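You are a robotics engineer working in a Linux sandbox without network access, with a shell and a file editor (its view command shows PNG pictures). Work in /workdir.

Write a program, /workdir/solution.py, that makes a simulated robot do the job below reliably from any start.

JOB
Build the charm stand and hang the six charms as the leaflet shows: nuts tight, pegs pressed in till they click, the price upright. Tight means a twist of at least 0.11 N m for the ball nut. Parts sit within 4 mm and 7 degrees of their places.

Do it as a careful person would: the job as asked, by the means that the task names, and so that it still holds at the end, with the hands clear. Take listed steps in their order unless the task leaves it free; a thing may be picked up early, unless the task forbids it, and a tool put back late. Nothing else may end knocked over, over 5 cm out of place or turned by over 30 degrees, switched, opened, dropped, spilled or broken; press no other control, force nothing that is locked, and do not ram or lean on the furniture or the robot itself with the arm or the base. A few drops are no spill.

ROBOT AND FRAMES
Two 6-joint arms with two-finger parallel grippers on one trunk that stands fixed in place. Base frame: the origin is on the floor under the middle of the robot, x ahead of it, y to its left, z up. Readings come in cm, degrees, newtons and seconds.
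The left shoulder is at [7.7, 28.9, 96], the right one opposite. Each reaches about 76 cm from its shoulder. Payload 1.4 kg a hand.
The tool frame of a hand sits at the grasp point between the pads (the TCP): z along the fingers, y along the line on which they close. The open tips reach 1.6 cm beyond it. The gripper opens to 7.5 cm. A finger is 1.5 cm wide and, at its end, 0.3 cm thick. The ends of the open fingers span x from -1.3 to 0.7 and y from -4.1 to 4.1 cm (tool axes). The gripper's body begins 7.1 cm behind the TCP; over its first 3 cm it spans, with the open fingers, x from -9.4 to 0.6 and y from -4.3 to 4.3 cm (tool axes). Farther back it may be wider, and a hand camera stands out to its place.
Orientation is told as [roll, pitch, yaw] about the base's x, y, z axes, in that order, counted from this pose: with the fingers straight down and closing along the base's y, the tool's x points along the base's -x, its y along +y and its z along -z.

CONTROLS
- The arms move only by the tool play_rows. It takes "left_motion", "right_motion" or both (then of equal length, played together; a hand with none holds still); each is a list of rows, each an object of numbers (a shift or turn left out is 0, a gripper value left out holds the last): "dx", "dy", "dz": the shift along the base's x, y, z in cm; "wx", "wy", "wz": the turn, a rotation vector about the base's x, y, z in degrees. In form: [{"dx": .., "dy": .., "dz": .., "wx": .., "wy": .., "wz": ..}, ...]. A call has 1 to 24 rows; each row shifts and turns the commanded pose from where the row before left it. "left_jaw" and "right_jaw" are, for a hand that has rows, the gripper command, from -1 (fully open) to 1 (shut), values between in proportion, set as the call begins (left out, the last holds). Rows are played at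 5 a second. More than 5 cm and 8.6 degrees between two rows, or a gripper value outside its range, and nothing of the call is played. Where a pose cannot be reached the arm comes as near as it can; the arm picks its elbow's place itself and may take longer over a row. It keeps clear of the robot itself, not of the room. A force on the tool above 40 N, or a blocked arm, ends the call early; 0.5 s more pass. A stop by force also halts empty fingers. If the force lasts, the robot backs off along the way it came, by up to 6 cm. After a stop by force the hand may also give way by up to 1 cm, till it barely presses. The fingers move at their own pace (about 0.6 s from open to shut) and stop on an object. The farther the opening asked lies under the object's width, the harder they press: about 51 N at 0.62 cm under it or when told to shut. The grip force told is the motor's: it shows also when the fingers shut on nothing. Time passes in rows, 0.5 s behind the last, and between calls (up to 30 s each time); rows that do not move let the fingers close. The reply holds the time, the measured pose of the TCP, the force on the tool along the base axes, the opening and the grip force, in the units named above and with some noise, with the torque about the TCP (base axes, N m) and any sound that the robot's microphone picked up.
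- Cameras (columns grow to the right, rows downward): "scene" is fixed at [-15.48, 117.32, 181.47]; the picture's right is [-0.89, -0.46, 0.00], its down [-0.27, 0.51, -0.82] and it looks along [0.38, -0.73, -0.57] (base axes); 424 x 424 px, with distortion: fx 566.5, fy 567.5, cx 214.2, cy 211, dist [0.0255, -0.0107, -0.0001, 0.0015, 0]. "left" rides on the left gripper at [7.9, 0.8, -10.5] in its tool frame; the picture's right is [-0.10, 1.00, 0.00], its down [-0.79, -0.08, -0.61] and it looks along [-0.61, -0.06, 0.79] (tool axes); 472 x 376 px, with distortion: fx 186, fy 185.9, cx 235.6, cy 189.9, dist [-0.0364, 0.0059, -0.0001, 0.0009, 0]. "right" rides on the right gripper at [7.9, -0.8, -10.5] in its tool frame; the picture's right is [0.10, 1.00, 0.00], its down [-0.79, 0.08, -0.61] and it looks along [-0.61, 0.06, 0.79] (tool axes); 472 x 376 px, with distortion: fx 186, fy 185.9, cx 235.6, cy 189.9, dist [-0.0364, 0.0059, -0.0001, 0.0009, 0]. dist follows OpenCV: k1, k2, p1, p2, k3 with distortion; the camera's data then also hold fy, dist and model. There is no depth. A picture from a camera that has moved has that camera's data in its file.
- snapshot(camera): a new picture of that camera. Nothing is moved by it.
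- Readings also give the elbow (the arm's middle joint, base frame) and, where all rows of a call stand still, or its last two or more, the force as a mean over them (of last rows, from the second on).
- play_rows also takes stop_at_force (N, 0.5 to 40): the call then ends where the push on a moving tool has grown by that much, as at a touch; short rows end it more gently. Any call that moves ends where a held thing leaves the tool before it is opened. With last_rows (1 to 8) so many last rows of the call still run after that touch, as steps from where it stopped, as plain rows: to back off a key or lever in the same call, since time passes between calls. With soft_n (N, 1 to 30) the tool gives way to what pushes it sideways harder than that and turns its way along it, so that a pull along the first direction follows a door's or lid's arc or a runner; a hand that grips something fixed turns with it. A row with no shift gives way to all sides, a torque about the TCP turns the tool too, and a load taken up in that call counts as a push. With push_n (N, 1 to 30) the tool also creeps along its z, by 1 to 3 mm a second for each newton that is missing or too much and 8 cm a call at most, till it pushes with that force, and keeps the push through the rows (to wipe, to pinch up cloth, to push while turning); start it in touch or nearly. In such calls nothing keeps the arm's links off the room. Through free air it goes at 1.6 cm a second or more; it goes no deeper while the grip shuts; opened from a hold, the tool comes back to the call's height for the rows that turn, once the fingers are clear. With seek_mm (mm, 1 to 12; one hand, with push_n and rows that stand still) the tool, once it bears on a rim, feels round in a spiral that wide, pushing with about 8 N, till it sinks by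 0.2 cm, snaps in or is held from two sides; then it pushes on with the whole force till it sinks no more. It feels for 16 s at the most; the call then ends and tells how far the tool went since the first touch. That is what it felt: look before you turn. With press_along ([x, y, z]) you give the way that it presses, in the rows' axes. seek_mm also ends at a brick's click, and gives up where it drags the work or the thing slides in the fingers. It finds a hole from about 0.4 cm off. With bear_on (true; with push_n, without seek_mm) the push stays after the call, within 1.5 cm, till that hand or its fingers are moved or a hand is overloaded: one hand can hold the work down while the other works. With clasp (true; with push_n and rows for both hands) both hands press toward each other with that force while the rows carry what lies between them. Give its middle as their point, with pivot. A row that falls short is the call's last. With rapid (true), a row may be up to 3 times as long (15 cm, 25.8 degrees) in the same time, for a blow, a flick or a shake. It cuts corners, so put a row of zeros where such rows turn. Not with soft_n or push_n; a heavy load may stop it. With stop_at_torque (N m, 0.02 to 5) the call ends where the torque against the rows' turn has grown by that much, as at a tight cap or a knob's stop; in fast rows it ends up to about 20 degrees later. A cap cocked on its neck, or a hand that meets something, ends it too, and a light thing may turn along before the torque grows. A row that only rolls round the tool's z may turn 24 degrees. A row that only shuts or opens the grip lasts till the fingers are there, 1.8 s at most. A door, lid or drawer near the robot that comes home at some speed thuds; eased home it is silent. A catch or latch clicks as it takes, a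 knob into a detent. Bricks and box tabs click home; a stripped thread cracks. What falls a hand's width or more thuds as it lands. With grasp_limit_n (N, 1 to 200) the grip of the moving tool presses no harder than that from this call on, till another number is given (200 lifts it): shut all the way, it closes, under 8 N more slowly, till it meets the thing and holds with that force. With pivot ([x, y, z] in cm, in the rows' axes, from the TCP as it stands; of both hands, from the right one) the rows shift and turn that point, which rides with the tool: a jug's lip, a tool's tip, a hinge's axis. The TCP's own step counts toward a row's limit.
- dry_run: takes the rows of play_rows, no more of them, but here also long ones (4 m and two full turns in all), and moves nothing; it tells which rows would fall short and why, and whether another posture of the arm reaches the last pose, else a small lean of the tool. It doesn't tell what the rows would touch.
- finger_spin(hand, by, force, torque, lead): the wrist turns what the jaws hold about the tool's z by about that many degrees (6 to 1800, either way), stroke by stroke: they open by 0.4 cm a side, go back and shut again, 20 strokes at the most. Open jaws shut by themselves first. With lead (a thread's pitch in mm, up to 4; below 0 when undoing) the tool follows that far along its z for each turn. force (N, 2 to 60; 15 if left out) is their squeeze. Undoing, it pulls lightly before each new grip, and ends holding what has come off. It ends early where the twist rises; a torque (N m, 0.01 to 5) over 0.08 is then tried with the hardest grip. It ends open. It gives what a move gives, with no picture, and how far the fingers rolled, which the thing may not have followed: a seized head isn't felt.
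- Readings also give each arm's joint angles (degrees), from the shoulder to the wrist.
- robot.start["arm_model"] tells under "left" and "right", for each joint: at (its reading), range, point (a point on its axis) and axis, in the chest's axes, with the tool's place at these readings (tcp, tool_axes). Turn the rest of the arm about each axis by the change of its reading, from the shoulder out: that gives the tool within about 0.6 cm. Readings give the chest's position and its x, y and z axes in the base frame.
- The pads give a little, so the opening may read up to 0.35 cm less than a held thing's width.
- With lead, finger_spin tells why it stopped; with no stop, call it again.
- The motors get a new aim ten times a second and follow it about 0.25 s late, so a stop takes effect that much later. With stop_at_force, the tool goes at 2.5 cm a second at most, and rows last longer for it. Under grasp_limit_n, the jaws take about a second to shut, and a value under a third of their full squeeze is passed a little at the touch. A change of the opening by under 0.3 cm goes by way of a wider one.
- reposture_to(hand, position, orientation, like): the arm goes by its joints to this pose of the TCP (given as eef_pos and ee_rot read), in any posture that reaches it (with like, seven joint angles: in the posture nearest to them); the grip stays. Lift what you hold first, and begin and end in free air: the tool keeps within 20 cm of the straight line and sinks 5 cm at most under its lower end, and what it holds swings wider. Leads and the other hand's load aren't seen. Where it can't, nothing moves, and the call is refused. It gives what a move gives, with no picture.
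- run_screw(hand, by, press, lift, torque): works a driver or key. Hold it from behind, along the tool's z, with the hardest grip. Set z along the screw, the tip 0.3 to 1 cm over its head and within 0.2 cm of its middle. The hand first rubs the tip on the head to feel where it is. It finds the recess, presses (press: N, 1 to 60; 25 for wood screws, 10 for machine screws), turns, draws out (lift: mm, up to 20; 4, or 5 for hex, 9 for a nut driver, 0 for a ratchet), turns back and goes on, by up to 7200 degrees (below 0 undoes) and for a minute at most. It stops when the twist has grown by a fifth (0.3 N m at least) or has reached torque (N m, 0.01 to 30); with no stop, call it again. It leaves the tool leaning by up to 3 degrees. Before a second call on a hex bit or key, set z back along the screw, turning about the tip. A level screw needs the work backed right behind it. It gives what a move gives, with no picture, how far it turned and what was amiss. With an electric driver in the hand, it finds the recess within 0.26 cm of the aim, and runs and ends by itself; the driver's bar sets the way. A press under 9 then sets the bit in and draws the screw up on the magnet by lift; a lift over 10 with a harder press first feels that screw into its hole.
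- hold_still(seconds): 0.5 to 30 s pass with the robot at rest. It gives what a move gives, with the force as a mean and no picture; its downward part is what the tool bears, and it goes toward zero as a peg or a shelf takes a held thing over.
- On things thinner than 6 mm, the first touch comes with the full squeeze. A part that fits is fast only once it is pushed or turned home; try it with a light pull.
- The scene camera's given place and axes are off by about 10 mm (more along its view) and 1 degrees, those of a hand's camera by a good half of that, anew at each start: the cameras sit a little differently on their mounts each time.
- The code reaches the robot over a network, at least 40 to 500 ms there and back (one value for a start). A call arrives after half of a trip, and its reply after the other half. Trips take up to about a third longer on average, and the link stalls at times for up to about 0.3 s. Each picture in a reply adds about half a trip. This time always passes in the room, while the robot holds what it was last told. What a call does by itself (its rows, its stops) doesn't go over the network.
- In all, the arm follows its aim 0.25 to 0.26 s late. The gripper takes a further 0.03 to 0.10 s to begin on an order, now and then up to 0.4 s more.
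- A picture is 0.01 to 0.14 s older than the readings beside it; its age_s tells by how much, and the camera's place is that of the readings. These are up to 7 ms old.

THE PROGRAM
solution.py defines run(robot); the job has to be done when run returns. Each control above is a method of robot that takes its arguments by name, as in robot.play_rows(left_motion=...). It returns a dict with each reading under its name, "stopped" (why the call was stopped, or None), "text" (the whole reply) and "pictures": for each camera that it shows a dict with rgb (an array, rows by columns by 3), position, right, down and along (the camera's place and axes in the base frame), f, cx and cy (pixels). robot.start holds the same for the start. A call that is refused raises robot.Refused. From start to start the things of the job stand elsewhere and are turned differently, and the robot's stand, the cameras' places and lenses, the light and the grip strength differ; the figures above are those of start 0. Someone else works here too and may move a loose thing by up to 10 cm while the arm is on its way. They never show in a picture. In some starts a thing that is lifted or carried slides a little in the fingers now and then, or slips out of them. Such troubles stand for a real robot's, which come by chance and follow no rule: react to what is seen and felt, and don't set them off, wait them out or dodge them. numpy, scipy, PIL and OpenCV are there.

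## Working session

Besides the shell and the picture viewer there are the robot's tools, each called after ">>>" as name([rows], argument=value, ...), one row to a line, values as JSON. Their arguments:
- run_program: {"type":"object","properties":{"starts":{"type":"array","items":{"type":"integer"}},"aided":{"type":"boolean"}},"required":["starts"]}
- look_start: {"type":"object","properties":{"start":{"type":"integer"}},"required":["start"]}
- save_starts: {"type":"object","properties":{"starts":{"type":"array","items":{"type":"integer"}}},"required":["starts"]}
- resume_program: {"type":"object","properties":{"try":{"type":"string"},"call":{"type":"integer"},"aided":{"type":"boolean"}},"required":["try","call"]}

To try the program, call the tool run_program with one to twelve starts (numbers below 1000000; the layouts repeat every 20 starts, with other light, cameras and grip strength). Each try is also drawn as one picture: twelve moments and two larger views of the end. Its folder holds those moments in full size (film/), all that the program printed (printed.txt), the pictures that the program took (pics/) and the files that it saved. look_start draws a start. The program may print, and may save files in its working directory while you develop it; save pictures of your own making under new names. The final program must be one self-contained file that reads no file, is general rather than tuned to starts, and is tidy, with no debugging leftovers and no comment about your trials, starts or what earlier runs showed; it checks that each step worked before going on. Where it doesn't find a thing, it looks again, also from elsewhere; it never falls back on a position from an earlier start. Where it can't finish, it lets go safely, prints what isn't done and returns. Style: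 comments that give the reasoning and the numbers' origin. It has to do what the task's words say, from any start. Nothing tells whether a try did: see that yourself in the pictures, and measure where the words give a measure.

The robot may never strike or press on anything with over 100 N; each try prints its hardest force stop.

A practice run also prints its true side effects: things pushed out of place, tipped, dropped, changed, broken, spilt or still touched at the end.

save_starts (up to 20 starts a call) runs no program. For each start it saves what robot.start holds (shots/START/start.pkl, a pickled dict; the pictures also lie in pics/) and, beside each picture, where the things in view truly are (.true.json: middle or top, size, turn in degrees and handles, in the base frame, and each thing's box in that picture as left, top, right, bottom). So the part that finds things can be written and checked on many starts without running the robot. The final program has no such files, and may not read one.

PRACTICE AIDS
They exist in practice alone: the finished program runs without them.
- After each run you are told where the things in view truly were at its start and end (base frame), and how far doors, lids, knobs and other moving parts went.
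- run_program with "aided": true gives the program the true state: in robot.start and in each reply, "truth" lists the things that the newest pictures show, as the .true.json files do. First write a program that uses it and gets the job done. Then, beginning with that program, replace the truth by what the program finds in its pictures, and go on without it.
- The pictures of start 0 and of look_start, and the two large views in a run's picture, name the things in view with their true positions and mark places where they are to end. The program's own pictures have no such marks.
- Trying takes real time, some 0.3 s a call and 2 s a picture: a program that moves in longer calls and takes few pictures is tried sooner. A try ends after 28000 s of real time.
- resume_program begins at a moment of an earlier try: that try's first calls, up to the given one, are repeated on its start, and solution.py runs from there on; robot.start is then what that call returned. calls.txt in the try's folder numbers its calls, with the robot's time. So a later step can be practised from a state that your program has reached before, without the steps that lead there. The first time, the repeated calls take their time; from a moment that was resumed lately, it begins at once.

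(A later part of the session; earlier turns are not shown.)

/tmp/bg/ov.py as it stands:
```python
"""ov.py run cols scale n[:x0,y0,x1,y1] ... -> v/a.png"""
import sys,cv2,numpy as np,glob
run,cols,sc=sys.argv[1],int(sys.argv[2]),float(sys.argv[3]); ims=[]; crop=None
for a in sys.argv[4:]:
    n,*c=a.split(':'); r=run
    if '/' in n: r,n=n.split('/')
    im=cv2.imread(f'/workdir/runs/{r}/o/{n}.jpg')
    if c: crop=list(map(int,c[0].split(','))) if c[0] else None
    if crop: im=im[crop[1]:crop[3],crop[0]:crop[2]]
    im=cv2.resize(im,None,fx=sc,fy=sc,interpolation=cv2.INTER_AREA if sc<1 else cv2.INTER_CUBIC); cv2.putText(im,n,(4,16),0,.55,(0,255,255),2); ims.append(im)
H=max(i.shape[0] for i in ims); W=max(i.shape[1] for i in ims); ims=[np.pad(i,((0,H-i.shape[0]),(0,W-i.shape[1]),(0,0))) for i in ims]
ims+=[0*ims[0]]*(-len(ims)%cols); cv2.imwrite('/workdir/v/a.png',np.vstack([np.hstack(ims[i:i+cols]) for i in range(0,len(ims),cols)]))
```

```bash
cd /workdir; cat src/85_pegs.py; awk -F'[][|]' '$2>=841 && $2<=903' runs/047_start317/log.txt | cut -c1-200 | grep -v "    line " | tail -n 50; NOBUILD=1 python3 dev/ov.py 047_start317 4 0.9 235 238 240 244 249 251 252 253
```

```text
# ---------------------------------------------------------------- the pegs
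# A peg clicks at 10 to 15 N, but the stand slides at 1.3 N. So the other hand lays its shut
# fingers over the rail's rear edge and presses back and down by as much as the peg is pushed.

PUSHES = (7, 14, 18, 23, 28)
RELAY = 9  # what it costs, against the strain of a hold, if the other hand has to bring a peg nearer


def tilting(tilt):
    """A peg is held with the fingers as nearly along it as can be, and the hand tilted so far to its own side."""
    return lambda hand, poses: 3 * (1 - poses[..., 0, 2]) + 2 * np.abs(poses[..., 2, 1] + tilt * SIDE[hand])


def unhook(T):
    """The shift that takes the backing hand off the rail."""
    return 1.8 * Z - 1.5 * T[:3, 2]


class Pegs(Nuts):
    """Presses the pegs in."""

    def hook(self, name, seat, hand, T, cuts=(0,)):
        """The cost, pose and point of touch of the hand that backs the rail, while hand has the peg home at T.

        If need be, the room that it should have is cut by so much."""
        other, rail = OTHER[hand], self["rail"]
        presser = []
        for shift in (0 * X, (PIN + 1.5) * self.outward(seat)):
            presser += self.arm(hand, self.aim_at(hand, shifted(T, shift)), 3.4) + [(self[name].shape, shifted(self.goal(seat), shift))]
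        presser, beam = Obstacles(presser), Obstacles([(rail.shape, rail.pose)])
        things = Obstacles(self.fixed + [(t.shape, t.pose) for t in self.things.values() if t not in (rail, self[name])])
        found = []
        for aside, yaw, lean, roll in itertools.product(range(-2, 4), range(0, 71, 10), range(40, 76, 5), (-30, 0, 30)):
            edge = np.array([0.9, seat.local[1, 3] + SIDE[other] * aside, RAIL_HEIGHT])
            G = tool(edge, -SIDE[other] * yaw, lean, SIDE[other] * roll) @ pose((-0.7, 0, 0.3))
            spare = leeway(self.aim_at(other, rail.pose @ np.array([G, shifted(G, unhook(G))]))).min()
            if spare > 6:
                # A touch beside the peg turns the stand, from 4 cm on for good. Fingers that cross the edge steeply hold best.
                slope = math.degrees(math.atan2(-G[2, 2], G[0, 2]))
                found.append((0.7 * abs(aside) + 0.1 * abs(slope - 55) + 0.01 * abs(roll) + strain(spare), G, edge))
        for cut, (cost, G, edge) in itertools.product(cuts, sorted(found, key=lambda f: f[0])):
            bodies = self.arm(other, self.aim_at(other, rail.pose @ G), 0)
            if presser.room(bodies, 2) > 1.3 - cut and things.room(bodies) > 0.6 - cut and beam.room(bodies[:3]) > 0.9:
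                return cost, G, edge
        return np.inf, None, None

    def pressing(self, name, seat, hand, grips):
        """The cost, and the hand's tilt, of pressing a peg into a hole in one of these grips while the other hand backs the rail."""
        for tilt in (0.8, 1.0, 0.4, 0.0):
            for end in self.end_holds(name, seat, hands=[hand], grips=grips, dislike=tilting(tilt))[:1]:
                cost = end.cost + self.hook(name, seat, hand, self.goal(seat) @ end.turn @ end.grip.pose)[0]
                if np.isfinite(cost):
                    return cost + abs(tilt - 0.8), tilt
        return 99.0, 0.0

    def next_hole(self):
        """The seat, peg, hand and tilt to go on with. A hand reaches only some pegs and holes, so all are shared out at once."""
        spare = [name for name in RACKS["peg rack"] if name not in self.homes]
        done = [T[1, 3] for name, T in self.homes.items() if kind_of(name) == "peg"]
        seats = [peg_seat(i) for i in range(6) if peg_y(i) not in done]
        picks = [[Hold(0, self.holder(name), self.grip_on(name), None, None)] if self.holder(name) else self.starts(name) for name in spare]
        grips = grips_of(sum(picks, []))
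        fits = np.array([[self.pressing(spare[0], seat, hand, grips) for hand in HANDS] for seat in seats])
        # A peg that the hand can't reach has to be brought nearer by the other one.
        takes = np.array([[min([hold.cost for hold in holds if hold.hand == hand], default=RELAY) for hand in HANDS] for holds in picks])
        costs = fits[:, None, :, 0] + takes
        pairs = list(zip(*linear_sum_assignment(costs.min(2))))
        log("  peg plans", fits[..., 0].T.round(1).tolist(), takes.T.round(1).tolist())  #D
        # The outer holes come first, while the hands have most room.
        i, j = next((pair for pair in pairs if self.holder(spare[pair[1]])), max(pairs[0], pairs[-1], key=lambda pair: costs[pair].min()))
        k = costs[i, j].argmin()
        if costs[i, j, k] > 99:
            raise NoWay("out of reach")
        if takes[j, k] == RELAY:  # a peg that has gone leaves a nearer groove free for this one
            j = takes[:, k].argmin()
        return seats[i], spare[j], HANDS[k], fits[i, k, 1]

    def press(self, name, seat, G, edge):
        """Backs the rail and presses on the peg, harder and harder while it goes in. Returns whether it has clicked."""
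        hand, rail = self.holder(name), self["rail"]
        other = OTHER[hand]
        before = self.offsets(name, seat)[0]
        self.settle(other, rail.pose @ G, 0.2, 2)
        self.jostle(rail, 0.3)
        self.sounds, postures = "", dict(self.q)
        for force in PUSHES:
            out = self.outward(seat)
            self.push({hand: (-force * out, apply(self[name].pose, PIN * X)),
                       other: (force * (out - Z), apply(rail.pose, edge))}, postures)
            if "snap" in self.sounds:
                log("  snapped", force)  #D
                break
            # A pin that has found its hole goes in by 0.5 cm at the first push, and doesn't skid.
            if force in PUSHES[::2]:
                moved = self.review(name, seat, 0.25)[0] - before
                log("  pressed", force, moved)  #D
                if norm(np.cross(moved, out)) > 0.65 or -moved @ out < (0.4 if force > PUSHES[0] else -0.1):
                    break
        self.ease(hand, other)
        return "snap" in self.sounds

    def drive(self, name, seat):
        """Brings the other hand to back the rail, and presses on the peg. Returns whether it is in."""
        hand, out, rail = self.holder(name), self.outward(seat), self["rail"]
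        other, before = OTHER[hand], self.offsets(name, seat)[0]
        _, G, edge = self.hook(name, seat, hand, self.tool_for(name, seat, -PIN), (0, 0.3))
        if G is None:
            raise Failed("no room to back the rail")
        self.travel(other, shifted(rail.pose @ G, unhook(rail.pose @ G)), 0.01)
        self.look(other)
        self.exits[other] = unhook(rail.pose @ G)
        for _ in range(2):
            with contextlib.suppress(NoWay):
                if self.press(name, seat, G, edge):
                    return True
            # A pin that is partly in takes the rail along when it is drawn back.
            self.withdraw(hand, 1.3 * out, 0.5)
            offset = self.review(name, seat, 0.5)[0]
            log("  drawn", offset - before)  #D
            if (offset - before) @ out > 0.15 or norm(np.cross(offset, out)) > 0.6:
                self.withdraw(other, self.exits.pop(other))
                return False
        self.flaws.append("a peg sticks in its hole, but hasn't clicked")
        return True

    def poke(self, name, seat, error):
        """Rubs the pin on the rail, which rocks back at a touch, and presses. Only that tells whether it has found the hole."""
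        hand, out = self.holder(name), self.outward(seat)
        self.withdraw(hand, -((self.offsets(name, seat) - error)[0] @ out + 0.5) * out, 0.5)
        self.line_up(name, seat, min((self.offsets(name, seat) - error)[0] @ out, -0.35), error, 0.08)
        log("  touched", self.offsets(name, seat).ravel())  #D
        self.wiggle(hand, 0.4)
        offsets = self.review(name, seat, 0.4)
        log("  rubbed", offsets.ravel(), (offsets - error)[0] @ out, truth("rail"))  #D
        if norm(np.cross(offsets - error, out)) < 0.6 and self.drive(name, seat):
            return np.array([True]), offsets
        self.withdraw(hand, max(0.6 - self.heights(name, seat)[0], 0.1) * out, 0.5)
        self.jostle(self["plinth"], 0.4)
        self.rest()
        self.move(hand, self.tool_for(name, seat, 1.0))
        self.watch(OTHER[hand], self[name], self[seat.base], seat.tips, anew=True)
        self.review(name, seat, 0.05)
        return np.array([False]), offsets

    def press_peg(self, count):
        """Sees to it that so many pegs are in."""
        if sum(kind_of(name) == "peg" for name in self.homes) >= count:
            return
        seat, name, hand, tilt = self.next_hole()
        hold = self.fetch(name, seat, hands=[hand], dislike=tilting(tilt))
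        self.hover(name, seat)
        self.enter(name, seat, self.poke)
        self.let_go(name, seat, hold)
        self.put(name, self["rail"], seat.local, SEATED * 0.5)
        self.withdraw(OTHER[hand], self.exits.pop(OTHER[hand]))
        self.jostle(self["plinth"], 0.2)
[841|1735] DONE peg 3 138 s cpu 117
[841|1735] CHECKPOINT peg_3 call 841
[841|1735] STEP draw
[841|1735] DONE draw 0 s cpu 117
[841|1735] CHECKPOINT draw call 841
[841|1735] STEP peg 4
[841|1735]   peg plans [[4.2, 3.1, 2.9], [2.2, 3.1, 4.2]] [[2.4, 2.7, 3.0], [2.4, 2.6, 2.4]]
[841|1735] PLAN peg 1 left 2.67 [-5.07  0.    0.87] [ 0.77  0.   -0.64] NoneType []
[844|1747] LOOK 216 left peg3:0.52/27 peg5:0.42/31
[844|1747]   CHECK peg 1 16 0.75
[846|1749] LOOK 217 left peg1:0.59/17 peg3:0.48/29 peg5:0.46/37
[846|1749]   CHECK peg 1 17 0.59
[847|1751]   at grip [-0.03  0.16  0.04] [-0.06 -0.24  0.02]
[848|1753]   clasp peg 1 left 1.23 of 1.4
[850|1755] LOOK 218 left peg3:0.48/33
[850|1755]   PICKED peg 1 2 1.0 3.66
[850|1755] PLAN peg 1 left 0 [-5.05 -0.01  0.89] [ 0.77 -0.   -0.64] NoneType [np.float64(0.8156725691279197)]
[852|1760] LOOK 219 left peg0:0.50/18 peg1:0.75/8 peg2:0.38/24
[852|1760]   watch 0.09 0.06 [11.49  8.78 -8.35]
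[854|1765] LOOK 220 right post0:0.56/9 peg0:0.58/36 peg1:0.24/37 peg2:0.46/57 nut0:0.55/44
[856|1768] LOOK 221 left peg1:0.45/11 peg2:0.50/28
[857|1768] LOOK 222 right post0:0.50/8 peg1:0.31/26 peg2:0.55/56 nut0:0.55/44 nut1:0.53/19
[863|1776]   lined [-0.78  0.02 -0.01] [0.05 0.09 0.07] elbow 123.2
[866|1780]   touched [ 0.51  0.05 -0.  ]
[868|1784] LOOK 223 left peg1:0.50/10 peg2:0.46/28
[869|1784] LOOK 224 right peg0:0.58/33 peg1:0.26/23 peg2:0.58/52 nut0:0.60/42
[869|1784]   rubbed [-0.12 -0.06 -0.05] 0.14 []
[871|1788]    strayed? kit rack 0.38 0.16 (0.6259601584624375, 0.6363007192017232)
[871|1788] LOOK 225 right kitrack:0.57/23 peg1:0.00/34 peg2:0.43/46 peg4:0.25/12 nut0:0.59/32
[873|1793]   !! play_rows stopped in row 6 (right hand): the arm was blocked (hand on something outside); the commanded pose is now the measured one
[876|1795] LOOK 226 left peg1:0.27/11
[877|1795]    strayed? plinth 0.39 0.35 (4.930542258311431, 0.7073507136901688)
[877|1795] LOOK 227 right peg0:0.52/65 peg1:0.22/37 peg2:0.18/28
[877|1795]   pressed 7 [0.33 0.44 0.1 ]
[878|1799]   !! play_rows right hand out of reach, approached as far as the arm can: row 8 (row 8: the arm would meet the other arm; short by 1.2 cm and 3.0 degrees) | stopped in row 9 (right hand): t
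[881|1804]   !! play_rows right hand out of reach, approached as far as the arm can: row 7 (row 7: the arm would meet the other arm; short by 2.8 cm and 6.0 degrees) | stopped in row 8 (right hand): t
[884|1806] LOOK 228 left peg1:0.45/11 peg2:0.39/31
[885|1806] LOOK 229 right peg0:0.58/57 peg1:0.32/34 peg2:0.43/28
[885|1806]   pressed 18 [0.34 0.5  0.16]
[888|1809] LOOK 230 left peg1:0.50/10 peg2:0.36/28
[889|1809] LOOK 231 right kitrack:0.54/13 peg0:0.49/57 peg1:0.14/44 peg2:0.43/28 peg4:0.42/12
[889|1809]   drawn [-0.91  0.49  0.53]
[892|1816]   watch 0.08 0.07 [ 3.54 14.91 -6.11]
[894|1819] LOOK 232 left peg1:0.36/11 peg2:0.46/26
[895|1819] LOOK 233 right header:0.33/9 peg1:0.13/54 peg2:0.22/9 peg4:0.41/27
[895|1819] PECK peg 1 0 [False] [ 0.01 -0.   -0.01] [-0.12 -0.06 -0.05] []
[902|1828]   lined [-1.1  -0.07 -0.01] [0.06 0.08 0.07] elbow 122.79
[903|1830]   touched [ 0.32 -0.11  0.02]
```

View /workdir/v/a.png

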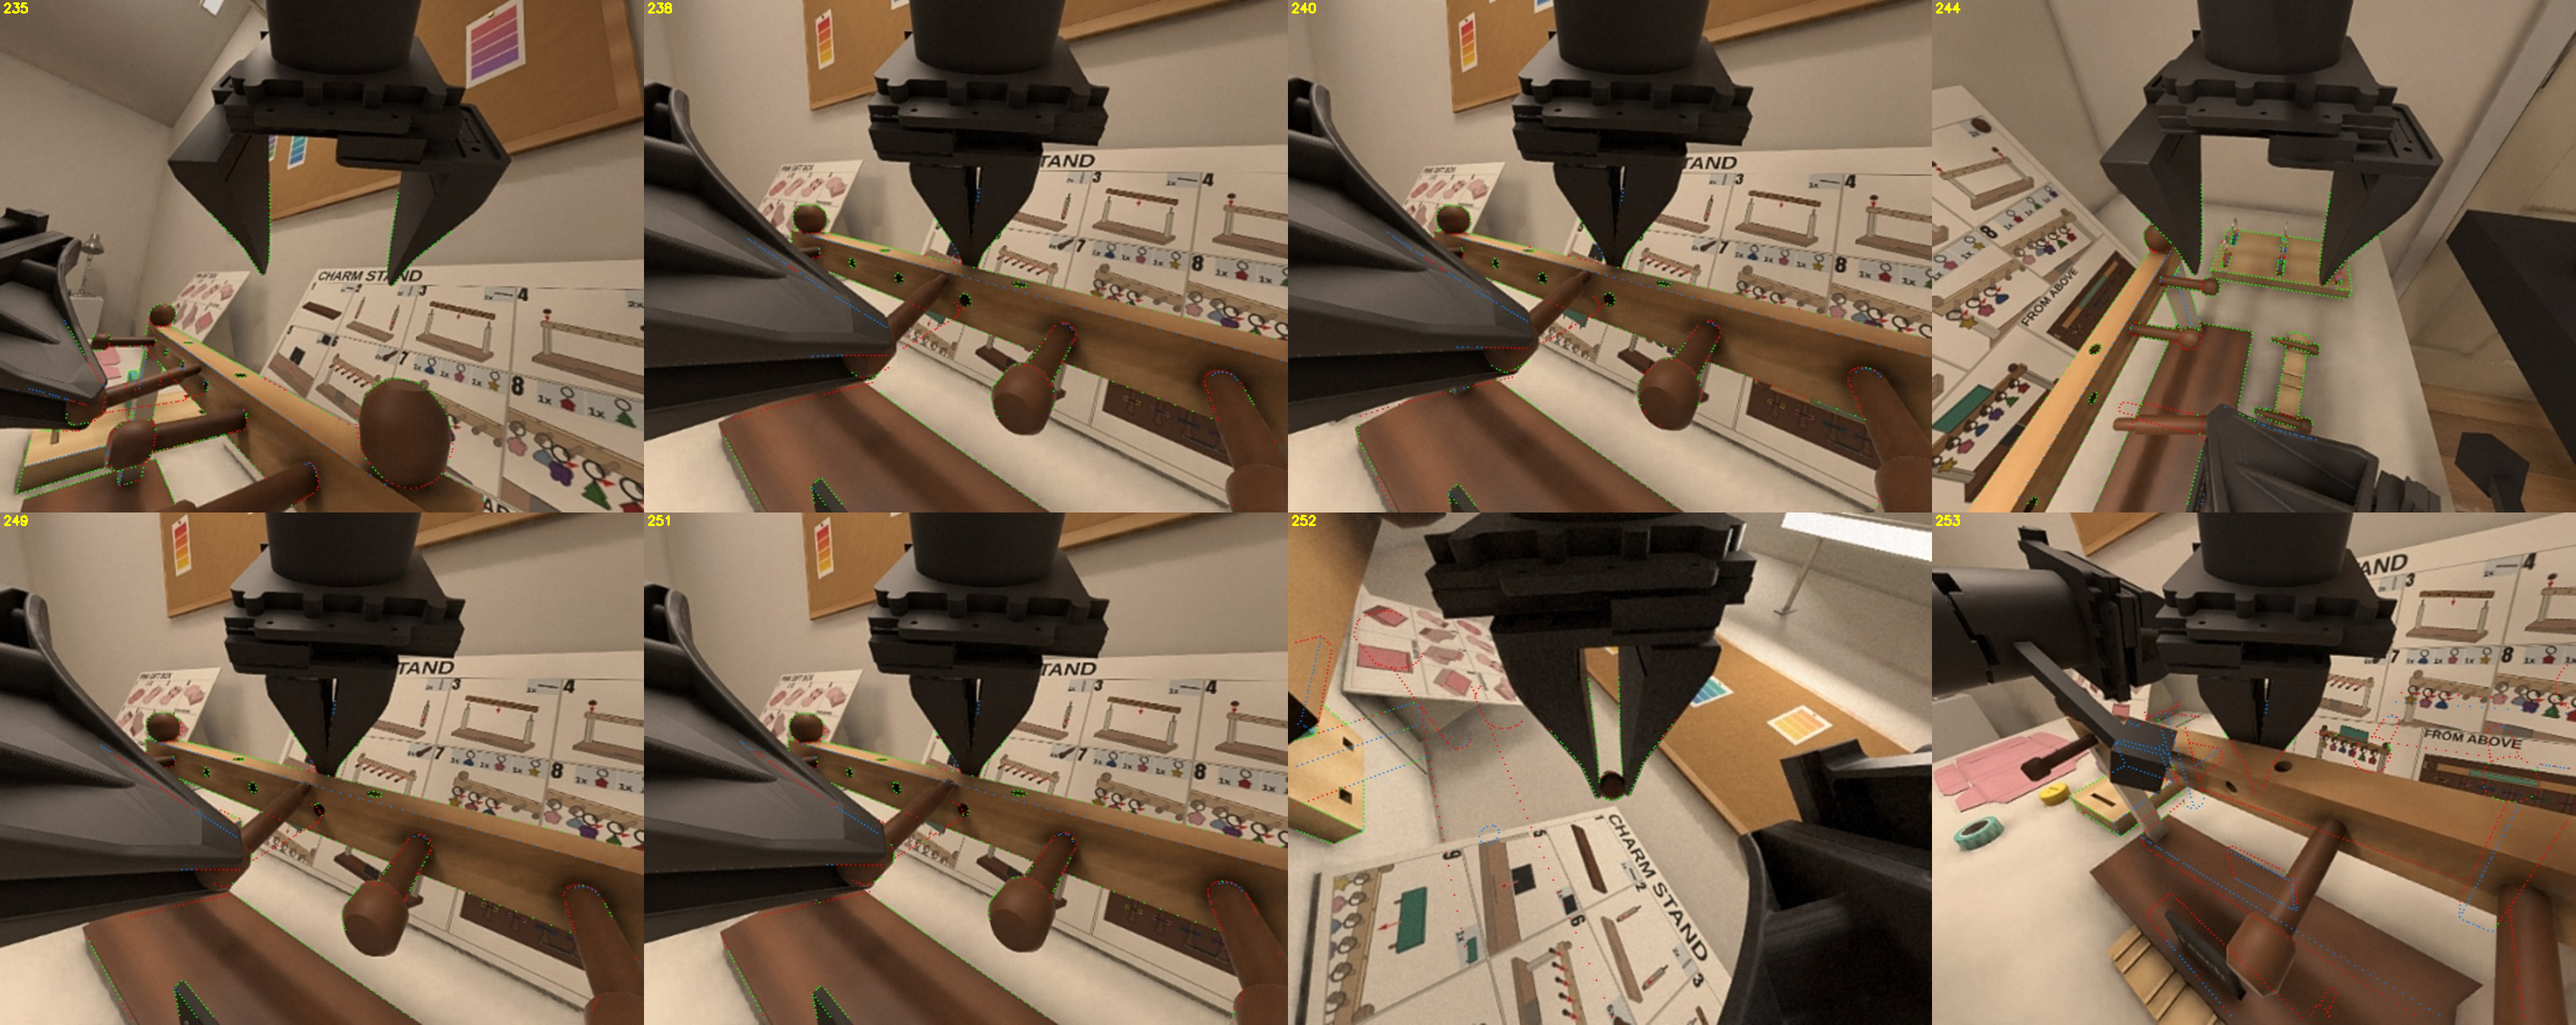

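```bash
cd /workdir; cat src/50_arms.py; grep -n "nut 1\|nut1" runs/047_start314/log.txt | cut -c1-200 | head -n 20
```

```text
# ---------------------------------------------------------------- moving the arms
# The joints are springs with friction. So all rows are worked out as joint angles: each
# joint is told to go past its aim by as much as it will trail, and a force is asked for by
# winding up each joint by its share.

STIFFNESS = np.array([80.0, 80, 80, 10, 10, 10])  # N m per radian, from the sag under known loads
JERK = np.array([0.07, 0.15, 0.22, 0.3, 0.25, 0.18])  # the scatter of where they stop, as they stick and slip
# A motor runs ahead of its joint by a share of its windup. The first joint, which carries no
# weight, also gives at first and stays behind within its gears' play. (By the same calibration.)
FLEX = np.array([0.04, 0.06, 0.035, 0.05, 0.06, 0.08])
GIVE, PLAY = np.array([0.2, 0, 0, 0, 0, 0]), np.array([0.09, 0, 0, 0, 0, 0])
OPEN = 7.5


class Failed(Exception):
    """A step can't go on as it was planned."""


class NoWay(Failed):
    """A move wasn't begun."""


def trailing(hand, q):
    """How far the joints stay behind their command; friction grows with the weight that they carry."""
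    elbow, wrist, cross = np.linalg.norm((chain(hand, q)[1][2:5] - arm_base(hand))[:, :2], axis=1) - 2
    return np.array([0.5, 0.38 + 0.012 * elbow + 0.021 * wrist, 1.0, 0.65 + 0.054 * abs(cross - wrist), 0.7, 0.65])


def windup(links, force, at):
    """The joint angles that make the tool press with a force (N) at a point."""
    _, points, axes = links
    return np.degrees(np.cross(axes, at - points) @ force / 100 / STIFFNESS)


def surest_step(J, error, q):
    """The joints' step that undoes the error best, given that each joint that moves at all adds its scatter."""
    best = np.inf, None
    jerk = JERK / [1, 1, max(math.sin(math.radians(q[2] - BEND)), 0.3), 1, 1, 1]  # a nearly straight elbow is erratic
    for moving in itertools.product((0, 1), repeat=6):
        A = J * moving
        step = np.linalg.solve(A.T @ A + 1e-3 * np.eye(6), -A.T @ error)
        best = min(best, (norm(error + A @ step) ** 2 + norm(A * jerk) ** 2, step), key=lambda pair: pair[0])
    return best[1]


def tool_reading(reply, hand):
    R = Rotation.from_euler("xyz", reply[hand + "_ee_rot"], degrees=True).as_matrix()
    return pose(reply[hand + "_eef_pos"], R @ DOWN)


def camera_reading(picture):
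    axes = np.column_stack([picture["right"], picture["down"], picture["along"]])
    return pose(picture["position"], Rotation.from_matrix(axes).as_matrix())


class Arms(Kit):
    """The robot, with the estimate kept up to date by every reply."""

    def __init__(self, robot):
        start = robot.start
        self.mounts = {hand: inv(tool_reading(start, hand)) @ camera_reading(start["pictures"][hand]) for hand in HANDS}
        super().__init__(self.mounts)
        self.robot = robot
        self.motors, self.q, self.width, self.command = {}, {}, {}, {}
        self.opening = dict.fromkeys(HANDS, OPEN)
        self.lag = {hand: np.zeros((2, 6)) for hand in HANDS}  # what trailing() misses, going down and going up
        self.sounds = ""
        self.pictures = {}
        self.take(start)
        for hand in HANDS:
            self.resync(hand)

    def note(self, hand, T):
        self.motors[hand] = posture(hand, T)
        wound = self.command.setdefault(hand, self.motors[hand]) - self.motors[hand]
        gears = self.motors[hand] - FLEX * np.clip(wound, -15, 15) - GIVE * np.clip(wound, -0.8, 0.8)
        self.q[hand] = np.clip(self.q.get(hand, gears), gears - PLAY, gears + PLAY)
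        self.read(hand, self.q[hand], self.width[hand])

    def take(self, reply):
        for hand in HANDS:
            self.width[hand] = reply[hand + "_gripper_width"]
            self.note(hand, tool_reading(reply, hand))
        self.sounds += "".join(line for line in reply["text"].splitlines() if line.startswith("heard"))

    def resync(self, hand):
        """Rows are steps from a command that isn't told, so this sets it to where the arm is."""
        self.command[hand] = self.motors[hand]
        T = chain(hand, self.motors[hand])[0]
        angles = Rotation.from_matrix(T[:3, :3] @ DOWN).as_euler("xyz", degrees=True)
        try:
            self.take(self.robot.reposture_to(hand=hand, position=T[:3, 3].tolist(), orientation=angles.tolist()))
        except self.robot.Refused:
            pass

    def play(self, commands, still=2, openings=None, insist=False, **options):
        """Plays a list of commanded postures for each hand, one to a row, and then rows that stand still.

        Returns whether stop_at_torque ended it."""
        rows = {hand: [] for hand in commands}
        for hand, path in commands.items():
            for q in path:
                A, B = chain(hand, self.command[hand])[0], chain(hand, q)[0]
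                step = np.concatenate([B[:3, 3] - A[:3, 3], rotvec(B[:3, :3] @ A[:3, :3].T)])
                parts = int(max(norm(step[:3]) / 4.9, norm(step[3:]) / 8.5)) + 1  # the most that a row may take
                rows[hand] += [dict(zip(("dx", "dy", "dz", "wx", "wy", "wz"), (step / parts).tolist()))] * parts
                self.command[hand] = q
        count = max(map(len, rows.values())) + still
        for hand in rows:
            rows[hand] += [{"dx": 0.0}] * (count - len(rows[hand]))
        for hand, opening in (openings or {}).items():
            self.opening[hand] = opening
            options[hand + "_jaw"] = float(np.clip(1 - 2 * opening / OPEN, -1, 1))
        for first in range(0, count, 24):
            reply = self.robot.play_rows(**{hand + "_motion": rows[hand][first:first + 24] for hand in rows}, **options)
            self.take(reply)
            stopped = reply["stopped"] or ""
            short = max(map(float, re.findall(r"short by ([0-9.]+) cm", reply["text"])), default=None)
            if stopped or short is not None:
                for hand in HANDS if stopped else rows:  # a stop resets the commands of both
                    self.resync(hand)
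                if "torque grew" in stopped:
                    return True
                # Friction at full stretch, or a push that was asked for, also counts as a block.
                # The loss of a part may be told late, and shows in the fingers' width anyway.
                harmless = not stopped or "blocked" in stopped or "left the tool" in stopped or insist and "its limit" in stopped
                if not (harmless and (insist or count < 5) or not stopped and short < 1 and first + 24 >= count):
                    raise Failed(stopped or "the arm falls short")
        return False

    def jaws(self, hand, opening, **options):
        self.play({hand: []}, 2, {hand: min(opening, OPEN)}, **options)

    def ease(self, *hands):
        """Takes the windup out of the joints, so that nothing jumps when the fingers let go."""
        self.play({hand: [self.q[hand] + self.lag[hand].mean(0)] for hand in hands}, 0)

    def push(self, forces, postures=None, rows=4, still=2):
        """Presses with each hand's (force, point), from the postures or else from where the arms stand."""
        commands = {}
        for hand, (force, at) in forces.items():
            q = (postures or self.q)[hand]
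            extra = windup(self.joints[hand].links(q), force, at)
            extra += np.clip(extra, -1, 1) * trailing(hand, q) + self.lag[hand].mean(0)
            commands[hand] = [self.command[hand] + (q + extra - self.command[hand]) * (i + 1) / rows for i in range(rows)]
        self.play(commands, still, insist=True)

    def aim_at(self, hand, T):
        """The readings at which the tool is truly at T, or at each of many poses."""
        return self.joints[hand].readings(T @ inv(self.tools[hand].local))

    def bearing(self, hand, q):
        """The windup that carries the hand's load."""
        total = np.zeros(6)
        for thing in self.things.values():
            if thing.under(self.tools[hand]):
                links = self.joints[hand].links(q)
                middle = apply(links[0] @ inv(self.tools[hand].pose) @ thing.pose, thing.shape.solids[0][1])
                total += windup(links, WEIGHT.get(kind_of(thing.name), 0) * Z, middle)
        return total

    def lead(self, hand, way, pace):
        """Commands that take the arm through the postures of way, at up to pace cm a row."""
        way = np.array([self.q[hand], *way])
        lengths = []
        for a, b in zip(way, way[1:]):
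            moves = np.array([jacobian(hand, q) @ (b - a) for q in (a, (a + b) / 2, b)])
            lengths.append(max(np.linalg.norm(moves[:, :3], axis=1).max(), np.linalg.norm(moves[:, 3:], axis=1).max() / 1.6))
        along = np.concatenate([[0], np.cumsum(lengths)])
        # The rows grow and shrink by 1 cm at a time, or the soft wrist would swing.
        for n in itertools.count(1):
            strides = np.minimum(np.minimum(np.arange(n), np.arange(n)[::-1]) + min(pace, 1.4) / 2, pace)
            if strides.sum() >= along[-1] - 0.3:
                break
        stops = np.cumsum(strides) * along[-1] / strides.sum()
        path = np.column_stack([np.interp(stops, along, column) for column in way.T])
        commands, turn, side = [], way[0].copy(), np.zeros(6)
        for q in path:
            moving = np.abs(q - turn) > 0.12
            side[moving], turn[moving] = np.sign(q - turn)[moving], q[moving]
            lag = np.select([side < 0, side > 0], self.lag[hand], self.lag[hand].mean(0))
            commands.append(q + side * trailing(hand, q) + lag + self.bearing(hand, q))
        return commands, side

    def learn(self, hand, aim, side, rate):
        """Takes note of what the joints missed their aim by. Near full stretch that says nothing."""
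        if self.q[hand][2] > JOINT_MIN[2] + 15:
            miss = np.clip(aim - self.q[hand], -0.6, 0.6) * np.array([side < 0, side > 0])
            self.lag[hand] = np.clip(self.lag[hand] + rate * miss, -0.45, 0.45)

    def glide(self, ways, pace=3.8, free=True, still=2, **options):
        """Moves each hand along its list of postures. In free air, what it then misses by is learnt."""
        before = dict(self.q)
        leads = {hand: self.lead(hand, way, pace) for hand, way in ways.items()}
        self.play({hand: commands for hand, (commands, _) in leads.items()}, still, **options)
        for hand, (_, side) in leads.items():
            trace(self, hand, ways[hand][-1], len(leads[hand][0]))  #D
            if free and still:
                self.learn(hand, ways[hand][-1], side * (np.abs(self.q[hand] - before[hand]) > 1), 0.12)

    def inch(self, hand, step, brace=0.0):
        """Turns some joints by a little. The others rest midway in their friction, or that share of it to one side."""
        q, side = self.q[hand], np.sign(step)
        lag = np.select([side < 0, side > 0], self.lag[hand], self.lag[hand].mean(0))
        edge = q + lag + self.bearing(hand, q) + np.where(side, side, brace) * trailing(hand, q)
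        self.play({hand: [edge + side * np.maximum(side * (self.command[hand] - edge), 0) + step]}, 1)
        trace(self, hand, q + step, 0)  #D
        if not np.any(brace):
            self.learn(hand, q + step, side, 0.3)

    def straight(self, hand, poses, within=1.0):
        """Postures along the straight lines through the poses, or within that of them at the end of the arm's reach."""
        way, A, q = [], self.tools[hand].pose, self.q[hand]
        for B in poses:
            distance, angle = gap(A, B)
            n = max(1, math.ceil(distance / 2), math.ceil(angle / 6))
            for T in [between(A, B, (i + 1) / n) for i in range(n)]:
                way.append(np.clip(self.aim_at(hand, T), np.minimum(JOINT_MIN - 1, q), np.maximum(JOINT_MAX + 1, q)))
                if gap(self.joints[hand].links(way[-1])[0], T)[0] > within:
                    raise NoWay("out of reach")
            A = B
        return way

    def move(self, hand, *poses, pace=1.2, within=1.0, **options):
        self.glide({hand: self.straight(hand, poses, within)}, pace, **options)

    def withdraw(self, hand, shift, pace=1.2):
        """Shifts a hand as nearly by that much as it can."""
        self.move(hand, shifted(self.tools[hand].pose, shift), pace=pace, within=np.inf, insist=True)

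    def wiggle(self, hand, by=0.8):
        """Swings the arm slowly to either side by so many degrees, which rubs a part that bears on a rim along it."""
        slack = trailing(hand, self.q[hand])[0]
        swings = [*np.multiply((0.5, 0.75, 1, 1, -0.3, -0.55, -0.8, -1, -1), slack + by), slack, slack, 0]
        self.play({hand: [self.command[hand] + swing * np.eye(6)[0] for swing in swings]}, 1, insist=True)

    def picture(self, hand):
        """A picture from where the last reply left the hand. The place told with it has a bias of its own, so it isn't used."""
        pic = self.pictures[hand] = Picture(self.robot.snapshot(camera=hand)["pictures"][hand], hand)
        self.balance(pic)
        return pic
7:[5|6]    search nut 1 0.57 [ 75.1  -24.56]
11:[5|6] survey 0 {'plinth': 1, 'kit rack': 1, 'peg rack': 1, 'rail': 1, 'charm rack': 1, 'nut 0': 0, 'nut 1': 0}
12:[7|10]    search nut 1 0.71 [23.99 -5.63]
16:[7|10]    strayed? nut 1 0.0 0.72 (0.6708016458631878, 6.348336904758668e-06)
17:[7|10] LOOK 2 right peg0:0.58/24 charmrack:0.58/101 flower:0.44/9 nut1:0.33/12
18:[7|10] survey 1 {'plinth': 2, 'kit rack': 2, 'peg rack': 2, 'rail': 2, 'charm rack': 2, 'nut 0': 0, 'nut 1': 0}
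19:[9|13]    search nut 1 0.6 [ 70.5  -28.06]
23:[9|13] survey 2 {'plinth': 3, 'kit rack': 2, 'peg rack': 3, 'rail': 2, 'charm rack': 3, 'nut 0': 0, 'nut 1': 0}
24:[11|16]    search nut 1 0.59 [ 72.48 -34.58]
27:[11|16] survey 3 {'plinth': 4, 'kit rack': 3, 'peg rack': 4, 'rail': 3, 'charm rack': 3, 'nut 0': 1, 'nut 1': 0}
28:[13|20]    search nut 1 0.61 [ 70.21 -27.7 ]
33:[13|20] survey 4 {'plinth': 5, 'kit rack': 4, 'peg rack': 5, 'rail': 4, 'charm rack': 4, 'nut 0': 2, 'nut 1': 0}
34:[15|23]    search nut 1 0.58 [ 68.89 -30.49]
36:[15|23] survey 5 {'plinth': 6, 'kit rack': 5, 'peg rack': 5, 'rail': 4, 'charm rack': 4, 'nut 0': 3, 'nut 1': 0}
37:[18|30]    search nut 1 0.55 [ 69.58 -30.99]
39:[18|30] survey 6 {'plinth': 7, 'kit rack': 6, 'peg rack': 6, 'rail': 5, 'charm rack': 5, 'nut 0': 3, 'nut 1': 0}
40:[20|34]    search nut 1 0.6 [ 72.16 -28.16]
42:[20|34] survey 7 {'plinth': 8, 'kit rack': 7, 'peg rack': 7, 'rail': 5, 'charm rack': 6, 'nut 0': 4, 'nut 1': 0}
43:[22|38]    search nut 1 0.64 [ 68.18 -33.36]
45:[22|38] survey 8 {'plinth': 9, 'kit rack': 7, 'peg rack': 7, 'rail': 5, 'charm rack': 6, 'nut 0': 5, 'nut 1': 0}
```

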